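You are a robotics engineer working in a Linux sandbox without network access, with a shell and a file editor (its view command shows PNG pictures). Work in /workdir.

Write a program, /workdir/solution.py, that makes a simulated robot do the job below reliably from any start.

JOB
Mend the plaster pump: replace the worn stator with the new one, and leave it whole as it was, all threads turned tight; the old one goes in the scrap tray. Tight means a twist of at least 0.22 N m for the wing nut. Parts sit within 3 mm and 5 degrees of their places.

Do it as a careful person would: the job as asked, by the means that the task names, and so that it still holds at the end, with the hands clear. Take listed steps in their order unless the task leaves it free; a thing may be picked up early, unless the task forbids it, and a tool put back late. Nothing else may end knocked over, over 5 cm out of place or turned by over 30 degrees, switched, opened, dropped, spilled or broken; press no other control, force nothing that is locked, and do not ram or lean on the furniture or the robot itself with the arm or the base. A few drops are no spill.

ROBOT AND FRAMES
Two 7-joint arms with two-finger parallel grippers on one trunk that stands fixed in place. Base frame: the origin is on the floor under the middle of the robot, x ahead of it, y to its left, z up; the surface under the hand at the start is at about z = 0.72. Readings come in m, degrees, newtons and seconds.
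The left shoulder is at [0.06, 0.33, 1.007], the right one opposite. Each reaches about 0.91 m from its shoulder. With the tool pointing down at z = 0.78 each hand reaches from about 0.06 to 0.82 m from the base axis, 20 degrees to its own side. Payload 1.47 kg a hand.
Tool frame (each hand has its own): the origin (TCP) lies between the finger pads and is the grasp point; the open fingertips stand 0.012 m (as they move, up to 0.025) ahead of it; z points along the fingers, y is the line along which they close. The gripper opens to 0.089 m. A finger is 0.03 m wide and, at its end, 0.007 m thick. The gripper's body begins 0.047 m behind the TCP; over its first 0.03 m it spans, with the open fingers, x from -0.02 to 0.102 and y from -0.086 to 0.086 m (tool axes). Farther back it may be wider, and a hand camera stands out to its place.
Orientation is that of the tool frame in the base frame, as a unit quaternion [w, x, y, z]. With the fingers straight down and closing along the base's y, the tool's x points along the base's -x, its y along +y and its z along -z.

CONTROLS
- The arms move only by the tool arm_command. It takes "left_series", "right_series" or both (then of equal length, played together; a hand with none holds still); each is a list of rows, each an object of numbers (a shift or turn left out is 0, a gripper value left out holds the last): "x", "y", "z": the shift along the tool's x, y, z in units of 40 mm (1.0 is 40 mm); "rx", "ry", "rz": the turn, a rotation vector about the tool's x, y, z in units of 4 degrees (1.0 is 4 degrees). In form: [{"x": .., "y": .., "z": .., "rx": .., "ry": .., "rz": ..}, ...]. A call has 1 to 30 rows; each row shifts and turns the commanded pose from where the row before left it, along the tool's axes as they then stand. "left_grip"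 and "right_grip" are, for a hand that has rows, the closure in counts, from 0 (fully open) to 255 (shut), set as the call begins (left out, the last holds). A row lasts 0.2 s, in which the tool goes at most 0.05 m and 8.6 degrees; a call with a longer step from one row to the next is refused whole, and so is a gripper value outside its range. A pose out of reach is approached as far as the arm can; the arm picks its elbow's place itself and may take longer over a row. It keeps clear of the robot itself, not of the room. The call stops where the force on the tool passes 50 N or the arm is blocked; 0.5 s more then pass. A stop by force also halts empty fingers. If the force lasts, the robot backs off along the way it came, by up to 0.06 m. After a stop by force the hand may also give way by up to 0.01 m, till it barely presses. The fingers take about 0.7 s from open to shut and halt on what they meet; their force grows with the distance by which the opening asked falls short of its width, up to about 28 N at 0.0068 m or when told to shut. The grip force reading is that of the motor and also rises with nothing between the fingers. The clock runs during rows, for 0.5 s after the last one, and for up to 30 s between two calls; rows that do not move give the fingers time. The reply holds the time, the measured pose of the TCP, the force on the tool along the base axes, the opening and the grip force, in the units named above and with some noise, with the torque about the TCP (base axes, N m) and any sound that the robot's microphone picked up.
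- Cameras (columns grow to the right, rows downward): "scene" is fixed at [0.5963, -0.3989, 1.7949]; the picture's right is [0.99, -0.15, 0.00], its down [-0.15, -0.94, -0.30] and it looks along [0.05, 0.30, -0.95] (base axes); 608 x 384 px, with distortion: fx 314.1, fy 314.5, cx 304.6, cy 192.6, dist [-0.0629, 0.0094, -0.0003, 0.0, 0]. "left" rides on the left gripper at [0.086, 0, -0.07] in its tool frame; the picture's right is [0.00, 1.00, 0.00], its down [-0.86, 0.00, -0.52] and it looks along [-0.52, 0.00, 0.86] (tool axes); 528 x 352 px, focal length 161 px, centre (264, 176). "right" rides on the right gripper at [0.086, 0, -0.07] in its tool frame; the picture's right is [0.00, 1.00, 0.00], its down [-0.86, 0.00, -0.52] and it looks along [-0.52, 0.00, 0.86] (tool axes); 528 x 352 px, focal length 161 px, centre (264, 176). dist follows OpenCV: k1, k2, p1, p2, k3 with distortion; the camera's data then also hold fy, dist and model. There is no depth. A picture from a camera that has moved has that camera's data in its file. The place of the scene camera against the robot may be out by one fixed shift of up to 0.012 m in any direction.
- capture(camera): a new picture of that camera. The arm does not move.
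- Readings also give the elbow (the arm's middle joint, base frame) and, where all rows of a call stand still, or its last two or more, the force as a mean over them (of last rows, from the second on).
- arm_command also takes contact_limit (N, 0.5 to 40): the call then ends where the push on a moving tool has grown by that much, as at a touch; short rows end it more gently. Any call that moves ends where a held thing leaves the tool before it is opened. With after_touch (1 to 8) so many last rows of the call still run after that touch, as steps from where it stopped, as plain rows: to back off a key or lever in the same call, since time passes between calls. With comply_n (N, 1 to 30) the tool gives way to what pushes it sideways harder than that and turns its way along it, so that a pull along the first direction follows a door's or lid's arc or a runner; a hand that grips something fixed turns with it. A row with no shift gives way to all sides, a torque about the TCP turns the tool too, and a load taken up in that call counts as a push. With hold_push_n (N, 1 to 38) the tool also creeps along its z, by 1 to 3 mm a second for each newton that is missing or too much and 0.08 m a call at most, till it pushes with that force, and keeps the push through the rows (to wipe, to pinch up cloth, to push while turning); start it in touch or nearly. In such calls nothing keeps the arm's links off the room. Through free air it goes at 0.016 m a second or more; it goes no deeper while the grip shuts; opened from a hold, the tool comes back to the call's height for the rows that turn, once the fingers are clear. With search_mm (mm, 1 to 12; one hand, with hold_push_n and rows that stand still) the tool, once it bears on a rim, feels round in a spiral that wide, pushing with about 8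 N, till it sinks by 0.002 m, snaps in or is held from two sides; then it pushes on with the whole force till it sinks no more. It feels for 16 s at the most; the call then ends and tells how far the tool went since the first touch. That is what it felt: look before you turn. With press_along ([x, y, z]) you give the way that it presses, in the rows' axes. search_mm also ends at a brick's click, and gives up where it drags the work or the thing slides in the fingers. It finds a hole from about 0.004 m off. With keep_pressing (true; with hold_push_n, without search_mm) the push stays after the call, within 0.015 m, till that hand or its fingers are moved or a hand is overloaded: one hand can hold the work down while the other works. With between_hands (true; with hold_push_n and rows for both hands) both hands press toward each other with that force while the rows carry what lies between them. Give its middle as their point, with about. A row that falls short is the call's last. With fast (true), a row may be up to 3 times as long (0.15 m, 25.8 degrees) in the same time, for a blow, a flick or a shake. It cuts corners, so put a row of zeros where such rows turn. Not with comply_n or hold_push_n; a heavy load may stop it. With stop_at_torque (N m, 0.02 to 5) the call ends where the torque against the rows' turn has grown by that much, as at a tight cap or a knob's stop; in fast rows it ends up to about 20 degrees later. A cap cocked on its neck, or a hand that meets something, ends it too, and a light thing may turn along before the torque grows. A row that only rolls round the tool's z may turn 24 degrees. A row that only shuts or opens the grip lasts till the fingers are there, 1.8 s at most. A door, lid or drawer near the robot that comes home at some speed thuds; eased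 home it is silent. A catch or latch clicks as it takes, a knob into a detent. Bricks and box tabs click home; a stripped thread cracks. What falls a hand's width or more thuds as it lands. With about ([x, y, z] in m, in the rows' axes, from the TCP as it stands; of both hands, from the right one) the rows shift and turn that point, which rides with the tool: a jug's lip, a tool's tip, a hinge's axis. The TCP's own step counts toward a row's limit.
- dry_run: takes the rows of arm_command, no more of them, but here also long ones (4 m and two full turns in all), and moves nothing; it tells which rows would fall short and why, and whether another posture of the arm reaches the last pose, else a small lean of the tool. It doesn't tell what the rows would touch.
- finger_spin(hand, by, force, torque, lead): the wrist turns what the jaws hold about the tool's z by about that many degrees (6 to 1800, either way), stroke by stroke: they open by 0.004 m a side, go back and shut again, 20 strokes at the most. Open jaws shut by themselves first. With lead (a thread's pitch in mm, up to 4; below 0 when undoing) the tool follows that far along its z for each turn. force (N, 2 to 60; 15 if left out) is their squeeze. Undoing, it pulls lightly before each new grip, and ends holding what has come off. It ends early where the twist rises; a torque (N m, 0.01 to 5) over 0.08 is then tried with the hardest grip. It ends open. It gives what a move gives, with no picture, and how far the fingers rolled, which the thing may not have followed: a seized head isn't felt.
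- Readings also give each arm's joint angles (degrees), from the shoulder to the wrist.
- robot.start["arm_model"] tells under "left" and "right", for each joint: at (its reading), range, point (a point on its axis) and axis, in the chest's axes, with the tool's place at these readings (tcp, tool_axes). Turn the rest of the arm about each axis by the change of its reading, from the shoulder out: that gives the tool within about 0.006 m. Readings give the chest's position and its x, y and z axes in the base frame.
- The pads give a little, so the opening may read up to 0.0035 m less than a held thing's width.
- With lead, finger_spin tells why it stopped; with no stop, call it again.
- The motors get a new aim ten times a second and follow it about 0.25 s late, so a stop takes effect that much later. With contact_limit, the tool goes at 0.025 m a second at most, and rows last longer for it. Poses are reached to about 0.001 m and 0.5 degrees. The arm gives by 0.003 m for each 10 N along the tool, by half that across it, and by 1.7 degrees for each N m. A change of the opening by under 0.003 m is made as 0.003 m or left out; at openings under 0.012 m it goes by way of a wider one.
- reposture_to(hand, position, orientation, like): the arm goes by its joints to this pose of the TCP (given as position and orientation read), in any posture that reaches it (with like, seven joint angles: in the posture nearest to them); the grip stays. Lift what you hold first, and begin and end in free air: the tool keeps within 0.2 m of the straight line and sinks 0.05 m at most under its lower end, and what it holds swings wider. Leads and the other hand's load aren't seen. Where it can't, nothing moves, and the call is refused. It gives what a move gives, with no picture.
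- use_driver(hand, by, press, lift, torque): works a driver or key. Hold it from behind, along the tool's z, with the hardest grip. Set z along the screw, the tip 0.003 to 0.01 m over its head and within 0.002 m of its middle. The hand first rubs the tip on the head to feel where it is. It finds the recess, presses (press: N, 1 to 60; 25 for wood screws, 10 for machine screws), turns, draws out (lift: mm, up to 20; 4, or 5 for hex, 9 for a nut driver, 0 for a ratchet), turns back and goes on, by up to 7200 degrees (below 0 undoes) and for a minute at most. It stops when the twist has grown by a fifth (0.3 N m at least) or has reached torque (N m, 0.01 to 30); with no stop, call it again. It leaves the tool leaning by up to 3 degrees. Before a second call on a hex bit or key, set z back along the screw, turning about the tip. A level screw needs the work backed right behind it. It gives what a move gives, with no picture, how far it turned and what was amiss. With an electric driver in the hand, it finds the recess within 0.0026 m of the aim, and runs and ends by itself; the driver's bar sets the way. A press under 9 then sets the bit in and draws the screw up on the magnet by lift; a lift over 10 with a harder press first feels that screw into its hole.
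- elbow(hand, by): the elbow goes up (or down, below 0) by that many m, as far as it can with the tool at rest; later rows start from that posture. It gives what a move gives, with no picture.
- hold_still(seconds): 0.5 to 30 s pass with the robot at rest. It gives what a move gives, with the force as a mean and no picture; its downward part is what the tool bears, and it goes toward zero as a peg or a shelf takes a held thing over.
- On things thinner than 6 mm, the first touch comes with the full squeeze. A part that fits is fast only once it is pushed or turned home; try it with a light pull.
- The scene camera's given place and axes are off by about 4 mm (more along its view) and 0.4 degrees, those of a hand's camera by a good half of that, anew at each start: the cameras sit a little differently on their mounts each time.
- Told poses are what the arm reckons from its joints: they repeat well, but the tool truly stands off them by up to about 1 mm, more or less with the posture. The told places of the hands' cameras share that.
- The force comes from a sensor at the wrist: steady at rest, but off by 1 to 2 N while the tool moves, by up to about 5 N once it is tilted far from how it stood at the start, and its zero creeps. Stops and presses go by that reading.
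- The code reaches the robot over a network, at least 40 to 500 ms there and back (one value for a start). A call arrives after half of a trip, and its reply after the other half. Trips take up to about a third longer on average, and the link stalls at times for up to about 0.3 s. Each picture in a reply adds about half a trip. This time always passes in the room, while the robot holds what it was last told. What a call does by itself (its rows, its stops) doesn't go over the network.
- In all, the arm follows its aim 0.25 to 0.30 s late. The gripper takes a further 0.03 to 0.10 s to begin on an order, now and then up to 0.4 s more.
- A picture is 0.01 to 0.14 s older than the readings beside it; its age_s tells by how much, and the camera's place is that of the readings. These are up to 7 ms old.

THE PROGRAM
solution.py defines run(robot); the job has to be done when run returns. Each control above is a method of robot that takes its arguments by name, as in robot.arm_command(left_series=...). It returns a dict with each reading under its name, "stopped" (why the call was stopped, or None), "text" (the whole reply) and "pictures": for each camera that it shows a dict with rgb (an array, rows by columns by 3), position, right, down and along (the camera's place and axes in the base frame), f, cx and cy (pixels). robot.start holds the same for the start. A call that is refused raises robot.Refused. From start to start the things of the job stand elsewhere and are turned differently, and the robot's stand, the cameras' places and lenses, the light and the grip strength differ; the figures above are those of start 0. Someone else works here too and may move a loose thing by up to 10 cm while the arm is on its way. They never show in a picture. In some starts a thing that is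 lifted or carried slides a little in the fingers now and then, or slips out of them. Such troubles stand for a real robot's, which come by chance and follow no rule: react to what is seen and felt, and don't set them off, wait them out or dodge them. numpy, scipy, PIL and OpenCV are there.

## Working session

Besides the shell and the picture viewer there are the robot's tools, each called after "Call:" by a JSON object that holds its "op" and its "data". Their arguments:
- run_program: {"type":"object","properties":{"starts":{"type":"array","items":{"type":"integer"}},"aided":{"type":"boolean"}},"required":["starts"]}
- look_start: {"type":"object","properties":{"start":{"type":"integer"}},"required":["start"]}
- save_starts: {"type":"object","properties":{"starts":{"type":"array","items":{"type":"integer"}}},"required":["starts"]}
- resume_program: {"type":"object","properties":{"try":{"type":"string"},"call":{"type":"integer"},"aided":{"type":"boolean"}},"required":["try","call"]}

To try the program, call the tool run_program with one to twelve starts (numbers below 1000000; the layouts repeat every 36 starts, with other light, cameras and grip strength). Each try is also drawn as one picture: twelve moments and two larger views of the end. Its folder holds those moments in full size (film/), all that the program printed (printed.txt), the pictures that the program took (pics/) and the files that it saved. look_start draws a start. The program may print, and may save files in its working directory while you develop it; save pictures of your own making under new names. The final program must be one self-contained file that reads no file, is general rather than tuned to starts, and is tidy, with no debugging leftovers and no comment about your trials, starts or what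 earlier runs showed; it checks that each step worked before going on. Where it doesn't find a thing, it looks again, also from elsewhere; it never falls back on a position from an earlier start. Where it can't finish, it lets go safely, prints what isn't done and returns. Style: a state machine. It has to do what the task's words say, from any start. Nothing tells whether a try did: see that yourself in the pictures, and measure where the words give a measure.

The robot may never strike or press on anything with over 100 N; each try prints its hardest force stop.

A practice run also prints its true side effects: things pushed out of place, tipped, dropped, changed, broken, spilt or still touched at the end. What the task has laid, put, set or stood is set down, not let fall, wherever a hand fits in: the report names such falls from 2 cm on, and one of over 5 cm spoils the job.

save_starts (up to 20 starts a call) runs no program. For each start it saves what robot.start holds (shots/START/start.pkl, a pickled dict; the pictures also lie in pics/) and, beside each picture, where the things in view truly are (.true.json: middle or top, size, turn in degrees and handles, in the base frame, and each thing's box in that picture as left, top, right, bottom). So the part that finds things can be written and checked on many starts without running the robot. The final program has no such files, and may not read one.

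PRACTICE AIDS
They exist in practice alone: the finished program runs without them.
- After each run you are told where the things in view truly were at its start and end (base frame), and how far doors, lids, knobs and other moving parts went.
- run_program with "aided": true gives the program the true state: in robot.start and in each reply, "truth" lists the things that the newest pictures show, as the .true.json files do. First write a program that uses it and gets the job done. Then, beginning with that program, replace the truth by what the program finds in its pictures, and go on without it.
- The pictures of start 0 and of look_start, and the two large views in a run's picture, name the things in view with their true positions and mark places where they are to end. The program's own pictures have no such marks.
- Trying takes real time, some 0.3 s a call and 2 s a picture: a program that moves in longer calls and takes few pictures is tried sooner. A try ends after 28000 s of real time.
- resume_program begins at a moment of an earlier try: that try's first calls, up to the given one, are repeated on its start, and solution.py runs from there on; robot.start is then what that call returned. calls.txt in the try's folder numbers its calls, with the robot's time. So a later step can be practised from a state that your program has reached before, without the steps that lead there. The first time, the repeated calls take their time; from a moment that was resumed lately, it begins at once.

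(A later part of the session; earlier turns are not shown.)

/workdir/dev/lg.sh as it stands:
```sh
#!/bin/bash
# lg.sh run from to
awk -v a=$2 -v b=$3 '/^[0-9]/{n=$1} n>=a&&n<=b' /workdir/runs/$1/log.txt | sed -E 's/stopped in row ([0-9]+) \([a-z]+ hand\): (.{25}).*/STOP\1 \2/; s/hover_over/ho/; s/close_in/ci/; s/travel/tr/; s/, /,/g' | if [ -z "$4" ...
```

```bash
cd /workdir/dev && export OMP_NUM_THREADS=1 && ./lg.sh 027_start129 170 230 | grep -v -E 'scan/(roll|jaws)' | cut -c1-170; python3 t_search.py 027_start129:176 027_start129:184 027_start129:194
```

```text
170 t481 fit_flange/fit/pick/ci r13 [0.5556,0.4879,0.7445] h-25.8 l15 F [-0.6,0.5,0.6] T0.00 o0.0855   
171 t483 fit_flange/fit/pick/take/jaws/pause r2 [0.5555,0.4884,0.745] h-25.9 l15 F [-0.8,0.7,1.2] T0.01 o0.0620   
      # {'outle': [([0.561,0.486,0.747],-26.0,0)]}
172 t485 fit_flange/fit/pick/feel r7 [0.5558,0.4881,0.7747] h-25.8 l15 F [-0.9,0.9,-1.9] T0.00 o0.0620   
      # {'outle': [([0.562,0.486,0.777],-25.0,0)]}
173 t486 fit_flange/fit/pick/pause r2 [0.5556,0.4882,0.7747] h-25.8 l15 F [-1.0,0.7,-1.9] T0.00 o0.0620   
      # {'outle': [([0.561,0.486,0.777],-25.0,0)]}
174 fit_flange/fit/over_seat/measure_load/look PIC
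!!! inject flange 12 16
175 t495 fit_flange/fit/over_seat/tr r16 [0.6106,0.2646,0.9359] h0.3 l15 F [-0.7,0.5,0.7] T0.02 o0.0000  INJECTED DROP 
      # {'outle': [([0.618,0.447,0.744],-115.0,111)]}
!!! fit_flange: the part slipped out of the fingers
176 t497 recover/release/jaws/pause r2 [0.6106,0.2646,0.9359] h0.3 l15 F [-0.7,0.5,0.8] T0.02 o0.0241   
177 t498 recover/back_off r2 [0.6192,0.264,0.9694] h0.3 l15 F [-0.9,0.7,0.8] T0.02 o0.0241   
178 t503 look_for_part/find/scan/tr r20 [0.6169,0.264,0.9701] h113.2 l0 F [-0.5,0.2,0.6] T0.00 o0.0241   
180 look_for_part/find/scan/look PIC
182 look_for_part/find/scan/look PIC
184 look_for_part/find/scan/look PIC
185 t544 look_for_part/find/scan/tr r9 [0.5941,0.4573,0.9707] h-106.6 l0 F [-0.5,0.3,0.6] T-0.01 o0.0888   
187 look_for_part/find/scan/look PIC
189 look_for_part/find/scan/look PIC
191 look_for_part/find/scan/look PIC
192 t587 fit_flange/fit/pick/ci/tr r21 [0.5709,0.2575,1.0101] h2.1 l0 F [-0.4,0.6,0.9] T0.01 o0.0888   
193 fit_flange/fit/pick/ci/look PIC
!!! fit_flange: the flange is not where it was
194 t589 recover/back_off r1 [0.571,0.2577,1.0102] h2.1 l0 F [-0.4,0.5,0.8] T0.01 o0.0888   
195 t594 look_for_part/find/scan/tr r18 [0.5707,0.2574,0.9698] h112.0 l0 F [-0.5,0.7,0.9] T0.01 o0.0888   
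197 look_for_part/find/scan/look PIC
199 look_for_part/find/scan/look PIC
201 look_for_part/find/scan/look PIC
202 t634 look_for_part/find/scan/tr r9 [0.5936,0.4572,0.9703] h-106.7 l0 F [-0.7,0.6,0.9] T0.00 o0.0888   
204 look_for_part/find/scan/look PIC
206 look_for_part/find/scan/look PIC
208 look_for_part/find/scan/look PIC
209 t678 fit_flange/fit/pick/ci/tr r24 [0.5993,0.2576,1.0091] h-2.6 l15 F [-0.6,0.1,0.8] T0.01 o0.0888   
210 fit_flange/fit/pick/ci/look PIC
!!! fit_flange: the flange is not where it was
211 t680 recover/back_off r1 [0.5992,0.2577,1.0092] h-2.5 l15 F [-0.7,0.0,0.8] T0.01 o0.0888   
212 t685 look_for_part/find/scan/tr r21 [0.6094,0.2578,0.9705] h112.4 l0 F [-0.6,0.6,1.0] T0.02 o0.0888   
214 look_for_part/find/scan/look PIC
216 look_for_part/find/scan/look PIC
218 look_for_part/find/scan/look PIC
219 t726 look_for_part/find/scan/tr r9 [0.5942,0.4576,0.9705] h-106.8 l0 F [-0.5,0.1,0.8] T0.01 o0.0888   
221 look_for_part/find/scan/look PIC
223 look_for_part/find/scan/look PIC
225 look_for_part/find/scan/look PIC
!!! inject shift flange 0.04
226 t769 fit_flange/fit/pick/ci/tr r23 [0.6179,0.2702,1.0088] h2.1 l15 F [-0.7,0.8,0.9] T0.04 o0.0888   
227 fit_flange/fit/pick/ci/look PIC
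!!! fit_flange: the flange is not where it was
228 t771 recover/back_off r1 [0.6178,0.2704,1.0089] h2.1 l15 F [-0.5,0.7,1.1] T0.04 o0.0888   
229 t776 look_for_part/find/scan/tr r20 [0.6067,0.2701,0.9697] h113.9 l0 F [-0.6,0.4,0.8] T0.01 o0.0888   
027_start129 180 flange [0.62 0.26] [([0.618, 0.447, 0.744], 111)] -> [0.617 0.446 0.745] m0.83 s0.43 p1.00 tilt111 err2  29s 
027_start129 187 flange [0.59 0.46] [([0.618, 0.447, 0.744], 111)] -> [0.571 0.238 0.945] m0.78 s0.42 p1.00 tilt0 err294  23s 
027_start129 197 flange [0.57 0.26] [([0.618, 0.447, 0.744], 111)] -> [0.616 0.447 0.745] m0.84 s0.41 p1.00 tilt111 err2  27s 
```

View /tmp/a.png

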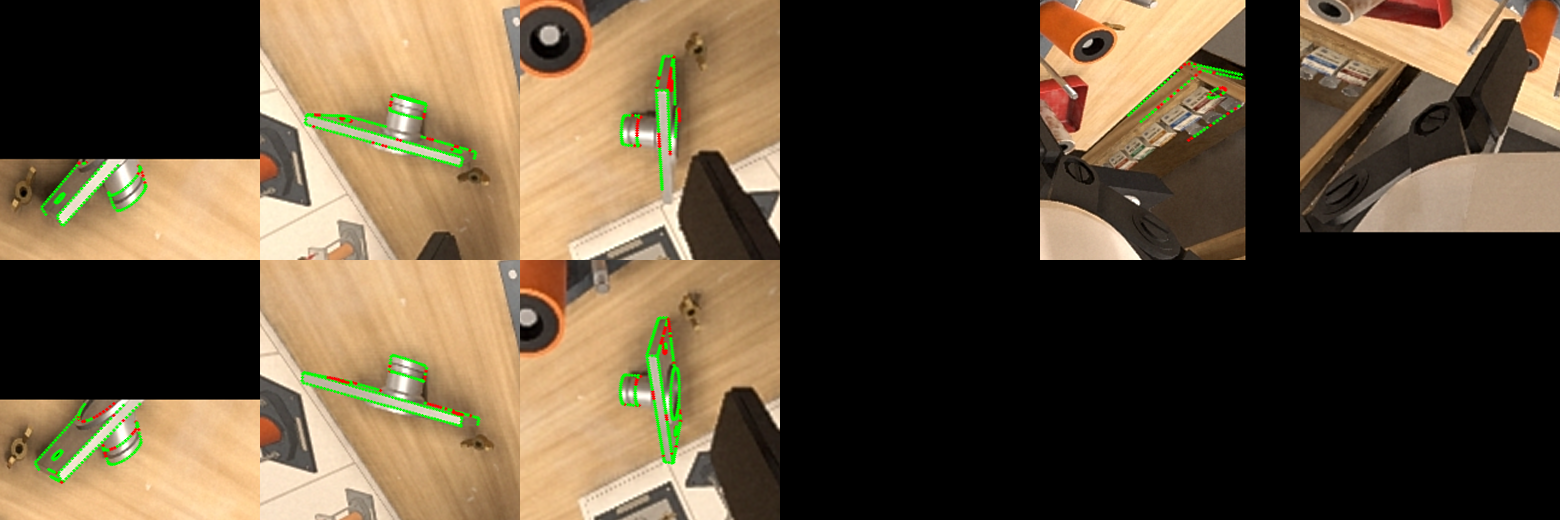

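```bash
cd /workdir; wc -l src/*; cat src/a_base.py src/b_view.py
```

```text
  125 src/a_base.py
  129 src/b_view.py
  248 src/c_shape.py
  243 src/d_find.py
  241 src/e_arm.py
   54 src/f_room.py
  164 src/g_parts.py
  349 src/h_site.py
  329 src/i_job.py
 1882 total
"""Mend the plaster pump: swap the worn stator for the new one and close the pump again."""
import contextlib
import copy
import functools
import itertools
import math
from collections import namedtuple

import cv2
import numpy as np
from scipy import ndimage
from scipy.spatial.transform import Rotation

# ---------------------------------------------------------------- sizes (m)

BENCH = 0.72                    # height of the bench top
ROD_X = 0.058                   # tie rods, from the pump's middle
ROD_TOP = BENCH + 0.149
STATOR_R, STATOR_H = 0.025, 0.100
STATOR_SEAT = BENCH + 0.026     # underside of a fitted stator
FLANGE_SEAT = BENCH + 0.122     # underside of the fitted flange's ring
PLATE_TOP, SPOUT_TOP = 0.014, 0.054     # above the flange's underside
PLATE_WIDTH = 0.0616
NUT_SEAT = FLANGE_SEAT + PLATE_TOP
WING_THICKNESS = 0.0044
PITCH = 0.00125                 # of the rods' thread
THREAD = 6 * 360                # degrees from a nut's seat to the end of the thread
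TRAY_FLOOR = BENCH + 0.004

UP = np.array([0.0, 0.0, 1.0])


# ---------------------------------------------------------------- geometry

def turn(axis, degrees):
    """Rotation matrix about a coordinate axis ('x', 'y' or 'z')."""
    return Rotation.from_euler(axis, degrees, degrees=True).as_matrix()


def from_rotvec(vector):
    return cv2.Rodrigues(np.asarray(vector, float))[0]


def levelling(direction):
    """The least turn that brings a direction to the vertical."""
    axis = np.cross(direction, UP) + (1e-9, 0, 0)
    return from_rotvec(axis / np.linalg.norm(axis) * math.acos(np.clip(direction[2], -1, 1)))


def wrap(degrees, period=360.0):
    return (degrees + period / 2) % period - period / 2


def bearing(vector):
    return math.degrees(math.atan2(vector[1], vector[0]))


def unit(vectors):
    return vectors / (np.linalg.norm(vectors, axis=-1, keepdims=True) + 1e-12)


def dot(a, b):
    return (a * b).sum(-1)


def at_height(point, z):
    return np.array([point[0], point[1], z])


def apart(a, b):
    """Horizontal distance."""
    return math.hypot(a[0] - b[0], a[1] - b[1])


class Pose:
    """A place and an orientation."""

    def __init__(self, p, R=None):
        self.p = np.array(p, float)
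        self.R = np.eye(3) if R is None else np.array(R, float)

    @classmethod
    def upright(cls, point, z, yaw=0.0):
        return cls(at_height(point, z), turn('z', yaw))

    def __call__(self, points):
        return np.asarray(points) @ self.R.T + self.p

    def __mul__(self, other):
        return Pose(self(other.p), self.R @ other.R)

    def inverse(self):
        return Pose(-self.R.T @ self.p, self.R.T)

    def shifted(self, shift):
        return Pose(self.p + shift, self.R)

    def lifted(self, height):
        return self.shifted(UP * height)

    def turned(self, point, axis, degrees):
        """Turned about an axis through a point."""
        R = from_rotvec(np.asarray(axis) * math.radians(degrees))
        return Pose(R @ (self.p - point) + point, R @ self.R)

    @property
    def yaw(self):
        return bearing(self.R[:, 0])

    @property
    def lean(self):
        """Angle between its z and the vertical, either way up."""
        return math.degrees(math.acos(min(1.0, abs(self.R[2, 2]))))


def angle_between(a, b):
    """The turn, in degrees, from one pose to another."""
    return math.degrees(math.acos(np.clip((np.trace(a.R.T @ b.R) - 1) / 2, -1, 1)))


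def tool_pose(point, heading, pitch=0.0):
    """Fingers down, the camera toward `heading`; with pitch the fingers swing that way too."""
    return Pose(point, turn('z', heading) @ turn('x', 180) @ turn('y', pitch))


# ---------------------------------------------------------------- pictures

HAND_CAMERA = Pose([0.086, 0.0, -0.07], np.array([[0, 1, 0], [-0.857, 0, -0.516], [-0.516, 0, 0.857]]).T)


def fingertip(opening):
    """How far the fingertips stand ahead of the TCP."""
    return float(np.interp(opening, [0.03, 0.05, 0.062, 0.089], [0.0246, 0.0226, 0.0204, 0.012]))


class View:
    """A picture with its camera, its colour classes and its edges."""

    def __init__(self, picture, opening=None, mount=None):
        self.rgb = np.asarray(picture['rgb'], np.float32)
        self.size = np.array(self.rgb.shape[1::-1])
        self.focal = np.array([picture['f'], picture.get('fy') or picture['f']], float)
        self.centre = np.array([picture['cx'], picture['cy']], float) - 0.5
        self.dist = picture.get('dist')
        self.told = Pose(picture['position'], np.array([picture[k] for k in ('right', 'down', 'along')], float).T)
        self.remount(np.zeros(6) if mount is None else mount)
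        self.usable = np.ones(self.rgb.shape[:2], np.uint8)
        if opening is not None:
            self._mask_gripper(opening)
        self._classify()
        self._tensors = {}

    def remount(self, mount):
        """Correct the told camera place by a shift and a turn in the camera's own axes."""
        self.camera = self.told * Pose(mount[:3], from_rotvec(mount[3:]))

    def _pixels(self, local):
        depth = np.maximum(local[..., 2:], 1e-3)
        xy = local[..., :2] / depth
        if self.dist is not None:
            k1, k2, p1, p2, k3 = self.dist[:5]
            x, y = xy[..., 0], xy[..., 1]
            r2 = np.minimum(x * x + y * y, 3.0)
            radial = 1 + r2 * (k1 + r2 * (k2 + r2 * k3))
            xy = np.stack([x * radial + 2 * p1 * x * y + p2 * (r2 + 2 * x * x),
                           y * radial + 2 * p2 * x * y + p1 * (r2 + 2 * y * y)], -1)
        return xy * self.focal + self.centre

    def project(self, points):
        return self._pixels((np.asarray(points) - self.camera.p) @ self.camera.R)

    def on_plane(self, pixels, z):
        """Where the rays through these pixels meet the level plane at height z."""
        pixels = np.asarray(pixels, float).reshape(-1, 2)
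        xy = (pixels - self.centre) / self.focal
        if self.dist is not None:
            xy = cv2.undistortPoints(xy[:, None], np.eye(3), np.asarray(self.dist, float))[:, 0]
        rays = np.c_[xy, np.ones(len(xy))] @ self.camera.R.T
        return self.camera.p + rays * ((z - self.camera.p[2]) / np.minimum(rays[:, 2:], -1e-3))

    def read(self, image, pixels):
        """The image's values at the nearest pixels."""
        index = np.clip(np.rint(pixels), 0, self.size - 1).astype(np.intp)
        return image[index[..., 1], index[..., 0]]

    def sees(self, pixels):
        inside = np.all((pixels >= 2) & (pixels <= self.size - 3), axis=-1)
        return inside & (self.read(self.usable, pixels) > 0)

    def _mask_gripper(self, opening):
        half, tip = opening / 2, fingertip(opening) + 0.005
        for side in (-1, 1):
            corners = [(x, side * y, z) for x in (-0.02, 0.021)
                       for y, z in ((half - 0.004, tip), (half + 0.012, tip), (half - 0.004, -0.045),
                                    (half + 0.05, -0.025), (half + 0.06, -0.045))]
            outline = self._pixels(HAND_CAMERA.inverse()(corners)).astype(np.int32)
            cv2.fillConvexPoly(self.usable, cv2.convexHull(outline), 0)
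        self.usable[int(self.centre[1] + 0.66 * self.focal[1]):] = 0

    def mask(self, prisms, margin=3):
        """A copy of the view that is blind where these prisms stand."""
        hidden = np.zeros_like(self.usable)
        for prism in prisms:
            pixels = np.clip(self.project(prism.corners), -2000, 2000)
            cv2.fillConvexPoly(hidden, cv2.convexHull(np.rint(pixels).astype(np.int32)), 1)
        view = copy.copy(self)
        view.usable = self.usable & (1 - cv2.dilate(hidden, np.ones((2 * margin + 1,) * 2, np.uint8)))
        return view

    def _classify(self):
        """Colour classes, judged against the wood of the bench so that a colour cast drops out."""
        logs = np.log(cv2.GaussianBlur(self.rgb, (0, 0), 0.7) + 6)
        features = np.dstack([logs[..., 0] - logs[..., 1], logs[..., 1] - logs[..., 2], logs[..., 1]])
        grid = np.stack(np.meshgrid(np.arange(0.3, 1.0, 0.01), np.arange(-0.7, 0.7, 0.01), BENCH), -1)
        pixels = self.project(grid.reshape(-1, 3))
        found = self.read(features, pixels[self.sees(pixels)])
        found = found[(abs(found[:, 0] - 0.21) < 0.19) & (abs(found[:, 1] - 0.38) < 0.2) & (found[:, 2] > 4.3)]
        wood = np.median(found, axis=0) if len(found) > 30 else np.array([0.19, 0.34, 5.1])
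        redder, yellower, lighter = np.moveaxis(features - wood, -1, 0)
        warmer = redder + yellower
        self.wood = (warmer > -0.17) & (abs(redder) < 0.13) & (yellower < 0.17) & (lighter > -1.6)
        self.grey = warmer < -0.22
        self.slate = (warmer < -0.4) & (lighter < -0.15)
        self.black = (warmer < -0.1) & (lighter < -0.45) | (warmer < 0.25) & (lighter < -0.85) | (lighter < -1.7)
        self.dull = self.grey | self.black
        self.orange = (redder > 0.2) & (yellower > 0.12)
        self.red = (redder > 0.3) & (yellower < 0.1)
        self.drab = ~(self.orange | self.red)
        self.warm = (abs(redder - 0.02) < 0.17) & (yellower > 0.0) & ((lighter < -0.2) | (yellower > 0.1))
        self.glint = (lighter > 0.15) & (warmer > -0.6)

    def speck(self):
        """Small things: what differs from most of what lies within a few centimetres of it."""
        window = 2 * int(np.clip(0.025 * self.focal[0] / (self.camera.p[2] - BENCH), 3, 40)) + 1
        around = cv2.medianBlur(self.rgb.astype(np.uint8), window)
        change = np.log((cv2.GaussianBlur(self.rgb, (0, 0), 0.5) + 12) / (around + 12.0))
        return np.maximum(abs(change).max(-1), 1.5 * np.ptp(change, axis=-1)) > 0.2

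    @property
    def brass(self):
        return self.speck & (self.warm | self.glint)

    def tensor(self, blur):
        """Structure tensor (xx, xy, yy) of the colours' relative change per pixel."""
        if blur not in self._tensors:
            logs = np.log(cv2.GaussianBlur(self.rgb, (0, 0), 0.6) + 12)
            dx, dy = cv2.Sobel(logs, -1, 1, 0) / 8, cv2.Sobel(logs, -1, 0, 1) / 8
            tensor = np.dstack([(dx * dx).sum(-1), (dx * dy).sum(-1), (dy * dy).sum(-1)])
            tensor /= (tensor[..., 0] + tensor[..., 2] + 0.09 ** 2)[..., None]
            self._tensors[blur] = cv2.GaussianBlur(tensor, (0, 0), blur)
        return self._tensors[blur]
```

```bash
cd /workdir; cat src/c_shape.py src/d_find.py
```

```text
# ---------------------------------------------------------------- shapes

def circle(radius, x=0.0, corners=20):
    angles = np.arange(corners) * 2 * np.pi / corners
    return np.c_[x + radius * np.cos(angles), radius * np.sin(angles)]


def rectangle(length, width):
    return np.array([(1, 1), (-1, 1), (-1, -1), (1, -1)]) * (length / 2, width / 2)


class Prism:
    """A convex outline drawn out from `low` to `high`; `faint` ones hide things but show no edges."""

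    def __init__(self, outline, low, high, pose=None, faint=False):
        pose = pose or Pose((0, 0, 0))
        self.outline, self.low, self.high, self.pose, self.faint = outline, low, high, pose, faint
        count = len(outline)
        bottom, top = (pose(np.c_[outline, np.full(count, z)]) for z in (low, high))
        along = np.roll(bottom, -1, 0) - bottom
        up = pose.R[:, 2]
        sides = np.cross(along, up)
        sides /= np.linalg.norm(sides, axis=1, keepdims=True)
        self.corners = np.r_[bottom, top]
        self.top = self.corners[:, 2].max()
        self.normals = np.r_[sides, [up, -up]]
        self.offsets = np.r_[(sides * bottom).sum(1), up @ top[0], -up @ bottom[0]]
        rounded = count > 8
        self.lines = []     # (from, to, the two faces' normals, shows only as an outline)
        for i in range(count):
            j = (i + 1) % count
            self.lines += [(top[i], top[j], up, sides[i], False), (bottom[i], bottom[j], -up, sides[i], False),
                           (bottom[j], top[j], sides[i], sides[j], rounded)]

    def placed(self, pose):
        return Prism(self.outline, self.low, self.high, pose * self.pose, self.faint)

    @property
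    def column(self):
        """All from its top down to the bench, and stout enough not to pass between the points of the hand."""
        plan = self.corners[:, :2]
        plan = np.r_[plan, plan.mean(0) + circle(0.012, corners=8)].astype(np.float32)
        return Prism(cv2.approxPolyDP(cv2.convexHull(plan), 0.0005, True)[:, 0].astype(float), BENCH, self.top)

    @property
    def is_ledge(self):
        """Whether something could come to rest on top of it."""
        return self.pose.lean < 1 and np.ptp(self.outline, axis=0).min() > 0.031

    def covers(self, points):
        """Which of these level places (x, y) lie on its top."""
        return self.distance(np.insert(points, 2, self.top, axis=-1)) < 0.004

    def blocks(self, points, eye):
        """Which of the lines from these points to the eye run through the prism."""
        start = points @ self.normals.T - self.offsets + 0.0002
        rate = (eye - points) @ self.normals.T
        with np.errstate(divide='ignore', invalid='ignore'):
            cut = -start / rate
        enter = np.where(rate < 0, cut, 0).max(1)
        leave = np.where(rate >= 0, cut, 1).min(1)
        return enter < leave

    def distance(self, points):
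        """Roughly how far points lie outside (below 0: inside)."""
        return (points @ self.normals.T - self.offsets).max(-1)


class Shape:
    """Prisms, and rings (radius, x, z, facing) drawn on their level faces, as sampled edges."""

    def __init__(self, prisms, rings=(), spacing=0.003):
        self.prisms, self.rings = prisms, list(rings)
        lines = [line for prism in prisms if not prism.faint for line in prism.lines]
        for radius, x, z, facing in rings:
            ring = np.c_[circle(radius, x), np.full(20, z)]
            lines += [(a, b, UP * facing, UP * facing, False) for a, b in zip(ring, np.roll(ring, -1, 0))]
        samples = []
        for a, b, first, second, outline_only in lines:
            length = np.linalg.norm(b - a)
            count = max(1, round(length / spacing))
            samples += [np.r_[a + (b - a) * (k + 0.5) / count, (b - a) / length, first, second, outline_only]
                        for k in range(count)]
        samples = np.array(samples)
        self.points, self.tangents, self.first, self.second = np.split(samples[:, :12], 4, axis=1)
        self.outline_only = samples[:, 12] > 0
        self.corners = np.concatenate([prism.corners for prism in prisms])
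        self.middle = (self.corners.max(0) + self.corners.min(0)) / 2
        self.body = np.concatenate([points[::max(1, len(points) // 60)] for points in (self.corners, self.points)])

    def placed(self, pose):
        return [prism.placed(pose) for prism in self.prisms]

    def resting(self, rotation):
        """Its pose, so turned, on the plane z = 0 with its middle over the origin."""
        return Pose(-at_height(rotation @ self.middle, (self.corners @ rotation[2]).min()), rotation)

    def lowest(self, pose):
        return pose(self.corners)[:, 2].min()

    def edges(self, pose, view, hiders=()):
        """The edge samples that the view should show: their indices, pixels and image normals."""
        eye = pose.inverse()(view.camera.p)
        sight = eye - self.points
        first, second = (sight * self.first).sum(1) > 0, (sight * self.second).sum(1) > 0
        index = np.flatnonzero((first ^ second) | (first & second & ~self.outline_only))
        for prism in self.prisms:
            index = index[~prism.blocks(self.points[index], eye)]
        for prism in hiders:
            index = index[~prism.blocks(pose(self.points[index]), view.camera.p)]
        pixels = view.project(pose(self.points[index]))
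        along = view.project(pose(self.points[index] + 0.001 * self.tangents[index])) - pixels
        length = np.linalg.norm(along, axis=1, keepdims=True)
        keep = view.sees(pixels) & (length[:, 0] > 0.35 * np.median(length) if len(index) else False)
        return index[keep], pixels[keep], (along[keep] / length[keep])[:, ::-1] * (1, -1)


WING = np.array([(0.005, 0.003), (0.011, 0.003), (0.0195, 0.012), (0.0195, 0.019), (0.0165, 0.023),
                 (0.012, 0.0215), (0.005, 0.012)])
NUT = Shape([Prism(circle(0.0084), 0, 0.013)]
            + [Prism(WING, -WING_THICKNESS / 2, WING_THICKNESS / 2, Pose((0, 0, 0), turn('z', yaw) @ turn('x', 90)))
               for yaw in (0, 180)],
            rings=[(0.004, 0, 0.013, 1), (0.004, 0, 0, -1)], spacing=0.0015)
FLANGE = Shape([Prism(rectangle(0.146, PLATE_WIDTH), 0.0045, PLATE_TOP),
                Prism(circle(0.020), PLATE_TOP, PLATE_TOP + 0.003, faint=True),
                Prism(circle(0.015), PLATE_TOP, SPOUT_TOP - 0.016, faint=True),
                Prism(circle(0.016), SPOUT_TOP - 0.016, SPOUT_TOP),
                Prism(circle(0.029), 0, 0.0045, faint=True)],
               rings=[(0.0103, 0, SPOUT_TOP, 1), (0.027, 0, 0, -1)]
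               + [(0.0052, x, z, facing) for x in (-ROD_X, ROD_X) for z, facing in ((PLATE_TOP, 1), (0.0045, -1))])
STATOR = Shape([Prism(circle(STATOR_R, corners=24), 0, STATOR_H)],
               rings=[(radius, 0, z, facing) for radius in (0.0218, 0.0118) for z, facing in ((STATOR_H, 1), (0, -1))])
TRAY = Shape([Prism(rectangle(0.004, 0.16) + (x, 0), 0, 0.035) for x in (-0.073, 0.073)]
             + [Prism(rectangle(0.15, 0.004) + (0, y), 0, 0.035) for y in (-0.078, 0.078)]
             + [Prism(rectangle(0.15, 0.16), 0, TRAY_FLOOR - BENCH, faint=True)])
INLET = np.array([(side * x, side * y) for side in (1, -1)
                  for x, y in ((0.072, 0.013), (0.021, 0.034), (-0.021, 0.034), (-0.072, 0.013))])
FRAME = Shape([Prism(rectangle(0.19, 0.11), 0, 0.008),
               Prism(INLET, 0.008, 0.023, faint=True),
               Prism(circle(0.011), 0.023, 0.115, faint=True)]
              + [Prism(circle(0.004, x, 10), 0.023, ROD_TOP - BENCH, faint=True) for x in (-ROD_X, ROD_X)])
PUMP = Shape(FRAME.prisms + FLANGE.placed(Pose(UP * (FLANGE_SEAT - BENCH)))
             + [Prism(circle(STATOR_R), 0.026, 0.122, faint=True)]
             + [Prism(rectangle(0.041, 0.017), 0, 0.023, Pose((x, 0, NUT_SEAT - BENCH)), faint=True)
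                for x in (-ROD_X, ROD_X)],
             rings=[(0.0103, 0, FLANGE_SEAT - BENCH + SPOUT_TOP, 1)])


# ---------------------------------------------------------------- fitting shapes to pictures

LEVEL = (0, 1, 5)               # a pose's freedoms: shifts along and turns about x, y, z
FREE = (0, 1, 2, 3, 4, 5)


def edge_response(view, pixels, normals, blur):
    """From -1 to 1: how well the picture's edges at these pixels run across the normals."""
    xx, xy, yy = np.moveaxis(view.read(view.tensor(blur), pixels), -1, 0)
    nx, ny = normals[..., 0], normals[..., 1]
    return ((xx - yy) * (nx * nx - ny * ny) + 4 * xy * nx * ny) * view.sees(pixels)


def sweep(shape, poses, views, reach, step, hiders=(), blur=1.5, axes=np.eye(3)):
    """Slide each pose about along the first two axes; returns each one's best (score, pose), best first."""
    line = np.arange(-round(reach / step), round(reach / step) + 1) * step
    shifts = np.array([(x, y, 0.0) for x in line for y in line]) @ axes.T
    results = []
    for pose in poses:
        total, count = np.zeros(len(shifts)), 1
        for view in views:
            index, _, normals = shape.edges(pose, view, hiders)
            thin = slice(None, None, max(1, len(index) // 90))
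            points = pose(shape.points[index[thin]])
            total += edge_response(view, view.project(points + shifts[:, None]), normals[thin], blur).sum(1)
            count += len(points)
        best = int(np.argmax(total))
        results.append((total[best] / max(count, 40), pose.shifted(shifts[best])))
    return sorted(results, key=lambda result: -result[0])


def find_edges(view, pixels, normals, reach):
    """Offsets along the normals to the nearest strong edges, and their contrasts."""
    steps = np.arange(-reach - 1, reach + 1.01, 0.25)
    tangents = normals[:, ::-1] * (1, -1)
    profile = 0
    for aside in (-0.7, 0.0, 0.7):
        spots = (pixels + aside * tangents)[:, None] + steps[:, None] * normals[:, None]
        profile = profile + cv2.remap(view.rgb, spots.astype(np.float32), None, cv2.INTER_LINEAR) / 3
    slope = np.linalg.norm(ndimage.gaussian_filter1d(profile, 2.0, axis=1, order=1), axis=-1) * 4
    slope /= profile.mean((1, 2))[:, None] + 15
    inner = slope[:, 1:-1]
    peak = (inner >= slope[:, :-2]) & (inner > slope[:, 2:]) & (abs(steps[1:-1]) <= reach)
    merit = np.where(peak, np.minimum(inner, 0.5) * np.exp(-0.5 * (steps[1:-1] / reach) ** 2), 0)
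    rows, best = np.arange(len(pixels)), merit.argmax(1) + 1
    before, at, after = (slope[rows, best + k] for k in (-1, 0, 1))
    fine = np.clip(0.5 * (before - after) / np.minimum(before - 2 * at + after, -1e-9), -1, 1)
    return steps[best] + 0.25 * fine, np.where(merit.max(1) > 0, at, 0)


def nudged(pose, change, axes):
    return Pose(pose.p + axes @ change[:3], from_rotvec(axes @ change[3:]) @ pose.R)


def refine(shape, pose, views, freedoms=LEVEL, hiders=(), mount=None, reaches=(3, 2.5, 2, 1.5), axes=np.eye(3)):
    """Pull the shape's edges onto the pictures' edges; returns the pose and the share that lie on one.

    With `mount` (changed in place) the hand camera's seat on the gripper is fitted along with it."""
    count = len(freedoms) + (0 if mount is None else 6)
    matched = 0.0
    for reach in reaches:
        normal, gradient = np.eye(count) * 1e3, np.zeros(count)
        normal[:len(freedoms), :len(freedoms)] *= np.diag([30 if k < 3 else 0.03 for k in freedoms])
        hits = []
        for view in views:
            index, pixels, normals = shape.edges(pose, view, hiders)
            if len(index) < 5:
                continue
            offsets, contrast = find_edges(view, pixels, normals, reach)
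            slack = max(1.0, 0.0009 * view.focal[0] / np.linalg.norm(view.camera.p - pose.p))
            hits.append((contrast > 0.06) & (abs(offsets) < slack))
            weights = np.minimum(contrast / 0.2, 1) ** 2 / (1 + (offsets / (0.35 * reach)) ** 2)
            points = shape.points[index]
            moved = [view.project(nudged(pose, 1e-5 * np.eye(6)[k], axes)(points)) for k in freedoms]
            if mount is not None:
                for change in 1e-5 * np.eye(6):
                    view.remount(mount + change)
                    moved.append(view.project(pose(points)))
                view.remount(mount)
            jacobian = ((np.array(moved) - pixels) * normals).sum(-1).T / 1e-5
            normal += jacobian.T @ (jacobian * weights[:, None])
            gradient += jacobian.T @ (weights * offsets)
        if not hits:
            return pose, 0.0
        if mount is not None:
            prior = 4.0 / np.array([0.003] * 3 + [0.005] * 3) ** 2
            normal[-6:, -6:] += np.diag(prior)
            gradient[-6:] -= prior * mount
        step = np.linalg.solve(normal, gradient)
        change = np.zeros(6)
        change[list(freedoms)] = step[:len(freedoms)]
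        pose = nudged(pose, change, axes)
        if mount is not None:
            mount += step[-6:]
            for view in views:
                view.remount(mount)
        matched = float(np.concatenate(hits).mean())
    return pose, matched


# ---------------------------------------------------------------- finding things

class Grid:
    """A square of level cells about a point, for laying pictures over each other."""

    def __init__(self, centre, reach, cell=0.004):
        self.cell = cell
        line = np.arange(-round(reach / cell), round(reach / cell) + 1) * cell
        self.xy = np.stack(np.meshgrid(centre[0] + line, centre[1] + line, indexing='ij'), -1)

    def layers(self, views, colour, z):
        """For each view, which cells at height z show this colour class, and which it sees at all."""
        points = np.dstack([self.xy, np.full(self.xy.shape[:2], z)])
        pixels = [view.project(points) for view in views]
        seen = np.array([view.sees(p) for view, p in zip(views, pixels)])
        return np.array([view.read(getattr(view, colour), p) for view, p in zip(views, pixels)]) & seen, seen

    def share(self, views, colour, z):
        shows, seen = self.layers(views, colour, z)
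        return (shows.sum(0) / (seen.sum(0) + 0.2)).astype(np.float32)

    def mean(self, image, outline, hole=None, yaw=0.0):
        """The image's mean within an outline (less a hole) set down on each cell."""
        half = int(np.linalg.norm(outline, axis=1).max() / self.cell) + 1
        kernel = np.zeros((2 * half + 1,) * 2, np.float32)
        for polygon, value in ((outline, 1), (hole, 0)):
            if polygon is not None:
                cells = polygon @ turn('z', yaw)[:2, :2].T / self.cell + half
                cv2.fillConvexPoly(kernel, np.rint(cells[:, ::-1]).astype(np.int32), value)
        return cv2.filter2D(image, -1, kernel / kernel.sum(), borderType=cv2.BORDER_CONSTANT)

    def peaks(self, score, count, floor, spacing):
        """Up to `count` (score, cell index) of the best places that lie apart."""
        score, found = score.copy(), []
        while len(found) < count and score.max() > floor:
            index = np.unravel_index(score.argmax(), score.shape)
            found.append((float(score[index]), index))
            score[np.linalg.norm(self.xy - self.xy[index], axis=-1) < spacing] = -np.inf
        return found

    def index(self, points):
        cells = np.rint((np.asarray(points)[..., :2] - self.xy[0, 0]) / self.cell).astype(int)
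        cells = np.clip(cells, 0, len(self.xy) - 1)
        return cells[..., 0], cells[..., 1]


def pump_candidates(views):
    """Rough poses of the pump, likeliest first: a grey plate over a slate one, with bench all round."""
    grid = Grid((0.6, 0.0), 0.75, 0.006)
    base, plate = rectangle(0.19, 0.11), rectangle(0.146, PLATE_WIDTH)
    low = grid.share(views, 'grey', BENCH + 0.008) + grid.share(views, 'slate', BENCH + 0.008)
    high = grid.share(views, 'grey', NUT_SEAT)
    bare = grid.layers(views, 'wood', BENCH)[0].any(0).astype(np.float32)
    yaws = np.arange(-90, 90, 7.5)
    scores = np.array([(grid.mean(low, base, yaw=yaw) + grid.mean(high, plate, yaw=yaw))
                       * grid.mean(bare, rectangle(0.25, 0.17), base, yaw) ** 2 for yaw in yaws])
    scores *= abs(grid.xy[..., 0] - 0.6) < 0.35
    return [Pose.upright(grid.xy[index], BENCH, yaws[scores[:, index[0], index[1]].argmax()])
            for _, index in grid.peaks(scores.max(0), 3, 0.4, 0.1)]


def fit_pump(views, guess, mount):
    """The pump's pose from hand pictures at several headings, or None; fits the camera's seat too."""
    poses = [Pose.upright(guess.p, BENCH, guess.yaw + change) for change in range(-24, 25, 3)]
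    pose = sweep(PUMP, poses, views, 0.036, 0.004, blur=2.0)[0][1]
    pose, matched = refine(PUMP, pose, views, mount=mount, reaches=(7, 6, 5, 4, 3, 2.5, 2, 1.5, 1.5))
    return pose if matched > 0.7 else None


def find_tray(views, near, reach):
    """The red tray's pose, or None; part of it may be out of sight."""
    grid = Grid(near, reach + 0.12)
    red, seen = grid.layers(views, 'red', BENCH + 0.025)
    votes = ((2.0 * red - seen).sum(0) / (seen.sum(0) + 0.2)).astype(np.float32)
    outline, yaws = rectangle(0.15, 0.16), np.arange(0, 180, 6)
    inside = np.array([grid.mean(votes, outline, yaw=yaw) for yaw in yaws])
    scores = inside - 0.7 * np.array([grid.mean(votes, outline * 1.3, outline, yaw) for yaw in yaws])
    scores[inside < 0.3] = 0
    for _, index in grid.peaks(scores.max(0), 1, 0.5, 0.1):
        rough = Pose.upright(grid.xy[index], BENCH, yaws[scores[:, index[0], index[1]].argmax()])
        return refine(TRAY, rough, views, reaches=(5, 4, 3, 2))[0]
    return None


def patches(colour, outline, heights, normal=None):
    """Points on a face (or, without a normal, on a round wall) that should show this colour."""
    points = np.array([(x, y, z) for x, y in outline for z in heights])
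    normals = points * (1, 1, 0) if normal is None else np.tile(normal, (len(points), 1))
    return colour, points, normals / np.linalg.norm(normals, axis=1, keepdims=True)


def towering(prisms, level):
    return [prism for prism in prisms if prism.top > level + 0.012]


def tilts(axis, *angles, period=360):
    """Ways to lie: each a turn from upright, and the yaw after which it looks the same again."""
    return [(turn(axis, angle), period) for angle in angles]


class Kind:
    """What a loose part looks like, the ways it rests on a level, and ways it may lean on other things."""

    SWEEP = 0.04, 0.004, 2.5        # reach, step and blur of the first, rough fit
    TRIES = 2                       # rough fits that are followed up

    def __init__(self, shape, colours, girth, paint, least, rests, leans=()):
        self.shape, self.colours, self.girth, self.paint, self.least = shape, colours, girth, paint, least
        self.rests, self.leans = list(rests), list(leans)

    def painted(self, pose, views, hiders):
        """The smallest share, over its colours, of the visible patches that show that colour."""
        shares = [1.0]
        for colour, points, normals in self.paint:
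            hits = []
            for view in views:
                eye = pose.inverse()(view.camera.p)
                sight = eye - points
                facing = (sight * normals).sum(1) / np.linalg.norm(sight, axis=1)
                keep = (facing > 0.35) & (normals @ pose.R[2] > -0.2) & view.sees(view.project(pose(points)))
                for prism in self.shape.prisms:
                    keep &= ~prism.blocks(points, eye)
                for prism in hiders:
                    keep &= ~prism.blocks(pose(points), view.camera.p)
                hits += list(view.read(getattr(view, colour), view.project(pose(points[keep]))))
            if len(hits) > 3:
                shares.append(np.mean(hits))
        return min(shares)

    def settle(self, poses, views, reach, hiders, freedoms=LEVEL, axes=np.eye(3), blur=1.5, trust=0.0):
        """The best (quality, pose) near these poses, or None if none is good enough."""
        step = min(0.0016 * blur, self.girth / 6)
        fits = []
        for _, pose in sweep(self.shape, poses, views, reach, step, hiders, blur, axes)[:3]:
            pose, matched = refine(self.shape, pose, views, freedoms, hiders, axes=axes,
                                   reaches=np.arange(2 * blur, 1.4, -0.5))
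            score = sweep(self.shape, [pose], views, 0, step, hiders, blur=0.7)[0][0]
            painted = max(trust, self.painted(pose, views, hiders)) if matched > 0.6 and score > self.least else 0
            if painted > 0.6:
                fits.append((matched ** 2 * score * painted, pose))
        return max(fits, key=lambda fit: fit[0], default=None)

    def confirm(self, views, expected, hiders=()):
        """The part's exact pose if it lies about as expected, else None; right on the spot, its edges will do."""
        poses = [expected.turned(expected(self.shape.middle), UP, yaw) for yaw in (0, -8, 8)]
        fits = self.settle(poses, views, 0.012, hiders), self.settle([expected], views, 0, hiders, trust=1.0)
        return max(filter(None, fits), key=lambda fit: fit[0], default=(0, None))[1]

    def held(self, view, tool, expected):
        """The part's pose between the fingers, where it can slide and swing but not much else."""
        axes = tool.R[:, [2, 0, 1]]
        poses = [expected.turned(tool.p, axes[:, 2], swing) for swing in range(-30, 31, 5)]
        fit = self.settle(poses, [view], 0.024, (), (0, 1, 2, 5), axes, 2.5)
        return fit and fit[1]

    def spots(self, views, earlier, grid, level, hiders, odds=1.0):
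        """(Evidence, place) where the part's colours show on a level, and did not in the earlier views."""
        def shows(views):
            views = [view.mask(towering(hiders, level), 1) for view in views]
            return sum(weight * grid.share(views, colour, height) for colour, weight in self.colours.items())

        height = level + min(self.shape.middle[2], 0.025)
        fresh = np.maximum(shows(views) - shows(earlier), 0) if earlier else shows(views)
        evidence = (0.4 * grid.mean(fresh, circle(self.girth)) + grid.mean(fresh, circle(2 * self.girth))
                    - 0.8 * grid.mean(fresh, circle(4.5 * self.girth), circle(3 * self.girth))) * odds
        return [(weight, at_height(grid.xy[index], level))
                for weight, index in grid.peaks(evidence, 6, 0.04, 2 * self.girth)]

    def grid(self, centre, reach):
        return Grid(centre, reach, min(0.004, self.girth / 4))

    def fits(self, views, spot, ways, hiders):
        """(Quality, pose) for each way of lying that fits the pictures at a spot and leaves other things room."""
        fits, (reach, step, blur) = [], self.SWEEP
        for rotation, period in ways:
            poses = [Pose.upright(spot, spot[2], yaw) * self.shape.resting(rotation) for yaw in range(0, period, 12)]
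            rough = []
            for _, pose in sweep(self.shape, poses, views, reach, step, hiders, blur):
                if len(rough) < self.TRIES and all(angle_between(pose, other) > 20 for other in rough):
                    rough.append(pose)
            fits += [self.settle([pose], views, 0, hiders, FREE, blur=blur) for pose in rough]
            fits.append(self.settle([pose.turned(pose(self.shape.middle), UP, yaw) for pose in rough
                                     for yaw in (-6, -3, 0, 3, 6)], views, 3 * step, hiders, FREE))
        return [fit for fit in fits if fit and self.shape.lowest(fit[1]) > BENCH - 0.005
                and all(prism.distance(fit[1](self.shape.corners)).min() > -0.004 for prism in hiders)]

    def bedded(self, pose, degrees):
        """The pose, put exactly into the nearest of the part's rests if that is within so many degrees."""
        up = max((pose.R @ up for up in self.ups(pose)), key=lambda up: up[2])
        if up[2] < math.cos(math.radians(degrees)):
            return pose
        level = self.shape.lowest(pose)
        spot = at_height(pose(self.shape.middle), level if level > BENCH + 0.003 else BENCH)
        return Pose(spot) * self.shape.resting(levelling(up) @ pose.R)

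    def ups(self, pose):
        """The part's directions that are up in its rests; it looks the same after half a turn about its z."""
        return [rotation[2] * (sign, sign, 1) for rotation, _ in self.rests for sign in (1, -1)]


class SmallKind(Kind):
    """A part too small and shiny to be told by patches of paint."""

    SWEEP = 0.012, 0.0015, 1.5
    TRIES = 4

    def painted(self, pose, views, hiders):
        """By how much its colours show more within its outline than round about."""
        prisms, contrasts = self.shape.placed(pose), []
        for view in views:
            shows = sum(weight * getattr(view, colour) for colour, weight in self.colours.items())
            view = view.mask(towering(hiders, pose.p[2]), 1)
            clear = [view.mask(prisms, margin).usable > 0 for margin in (0, 2, 8)]
            inside, around = (view.usable > 0) & ~clear[0], clear[1] & ~clear[2]
            if inside.sum() > 20 and around.sum() > 40:
                contrasts.append(shows[inside].mean() - 1.5 * shows[around].mean())
        return 2 * sum(contrasts) / (len(contrasts) + 0.3)


class RoundKind(Kind):
    """A part that stands on either end and lies on any side."""

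    def ups(self, pose):
        side = pose.R[2] * (1, 1, 0) + (1e-9, 0, 0)
        return [UP, -UP, side / np.linalg.norm(side)]


STATOR_WAYS = tilts('y', 0, period=1) + tilts('y', 90, period=180), tilts('y', 20, 40, 58, 74)
STATOR_ENDS = [patches('dull', circle(0.016, corners=8), [STATOR_H], UP),
               patches('dull', circle(0.016, corners=8), [0], -UP)]
STATOR_WALL = circle(STATOR_R, corners=12), (0.02, 0.05, 0.08)
NEW_STATOR = RoundKind(STATOR, {'orange': 1.0, 'black': 0.4}, 0.022, STATOR_ENDS + [patches('orange', *STATOR_WALL)],
                       0.5, *STATOR_WAYS)
WORN_STATOR = RoundKind(STATOR, {'dull': 1.0}, 0.022, STATOR_ENDS + [patches('drab', *STATOR_WALL)], 0.4, *STATOR_WAYS)
FLANGE_FACES = [patches('grey', np.r_[rectangle(0.13, 0.045), rectangle(0.07, 0.045)], [z], normal)
                for z, normal in ((PLATE_TOP, UP), (0.0045, -UP))]
OUTLET_FLANGE = Kind(FLANGE, {'grey': 1.0}, 0.028, FLANGE_FACES, 0.28,
                     tilts('x', 0, 180, period=180) + tilts('x', 111), tilts('x', 20, 130) + tilts('y', 15, 35, 150))
WING_NUT = SmallKind(NUT, {'brass': 1.0, 'speck': 0.3}, 0.009, [], 0.18,
                     tilts('x', 0, 180, period=180) + tilts('x', 120)
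                     + [(turn('x', 90) @ turn('z', roll), 360) for roll in (-16, 0, 16)], tilts('x', 45))
```

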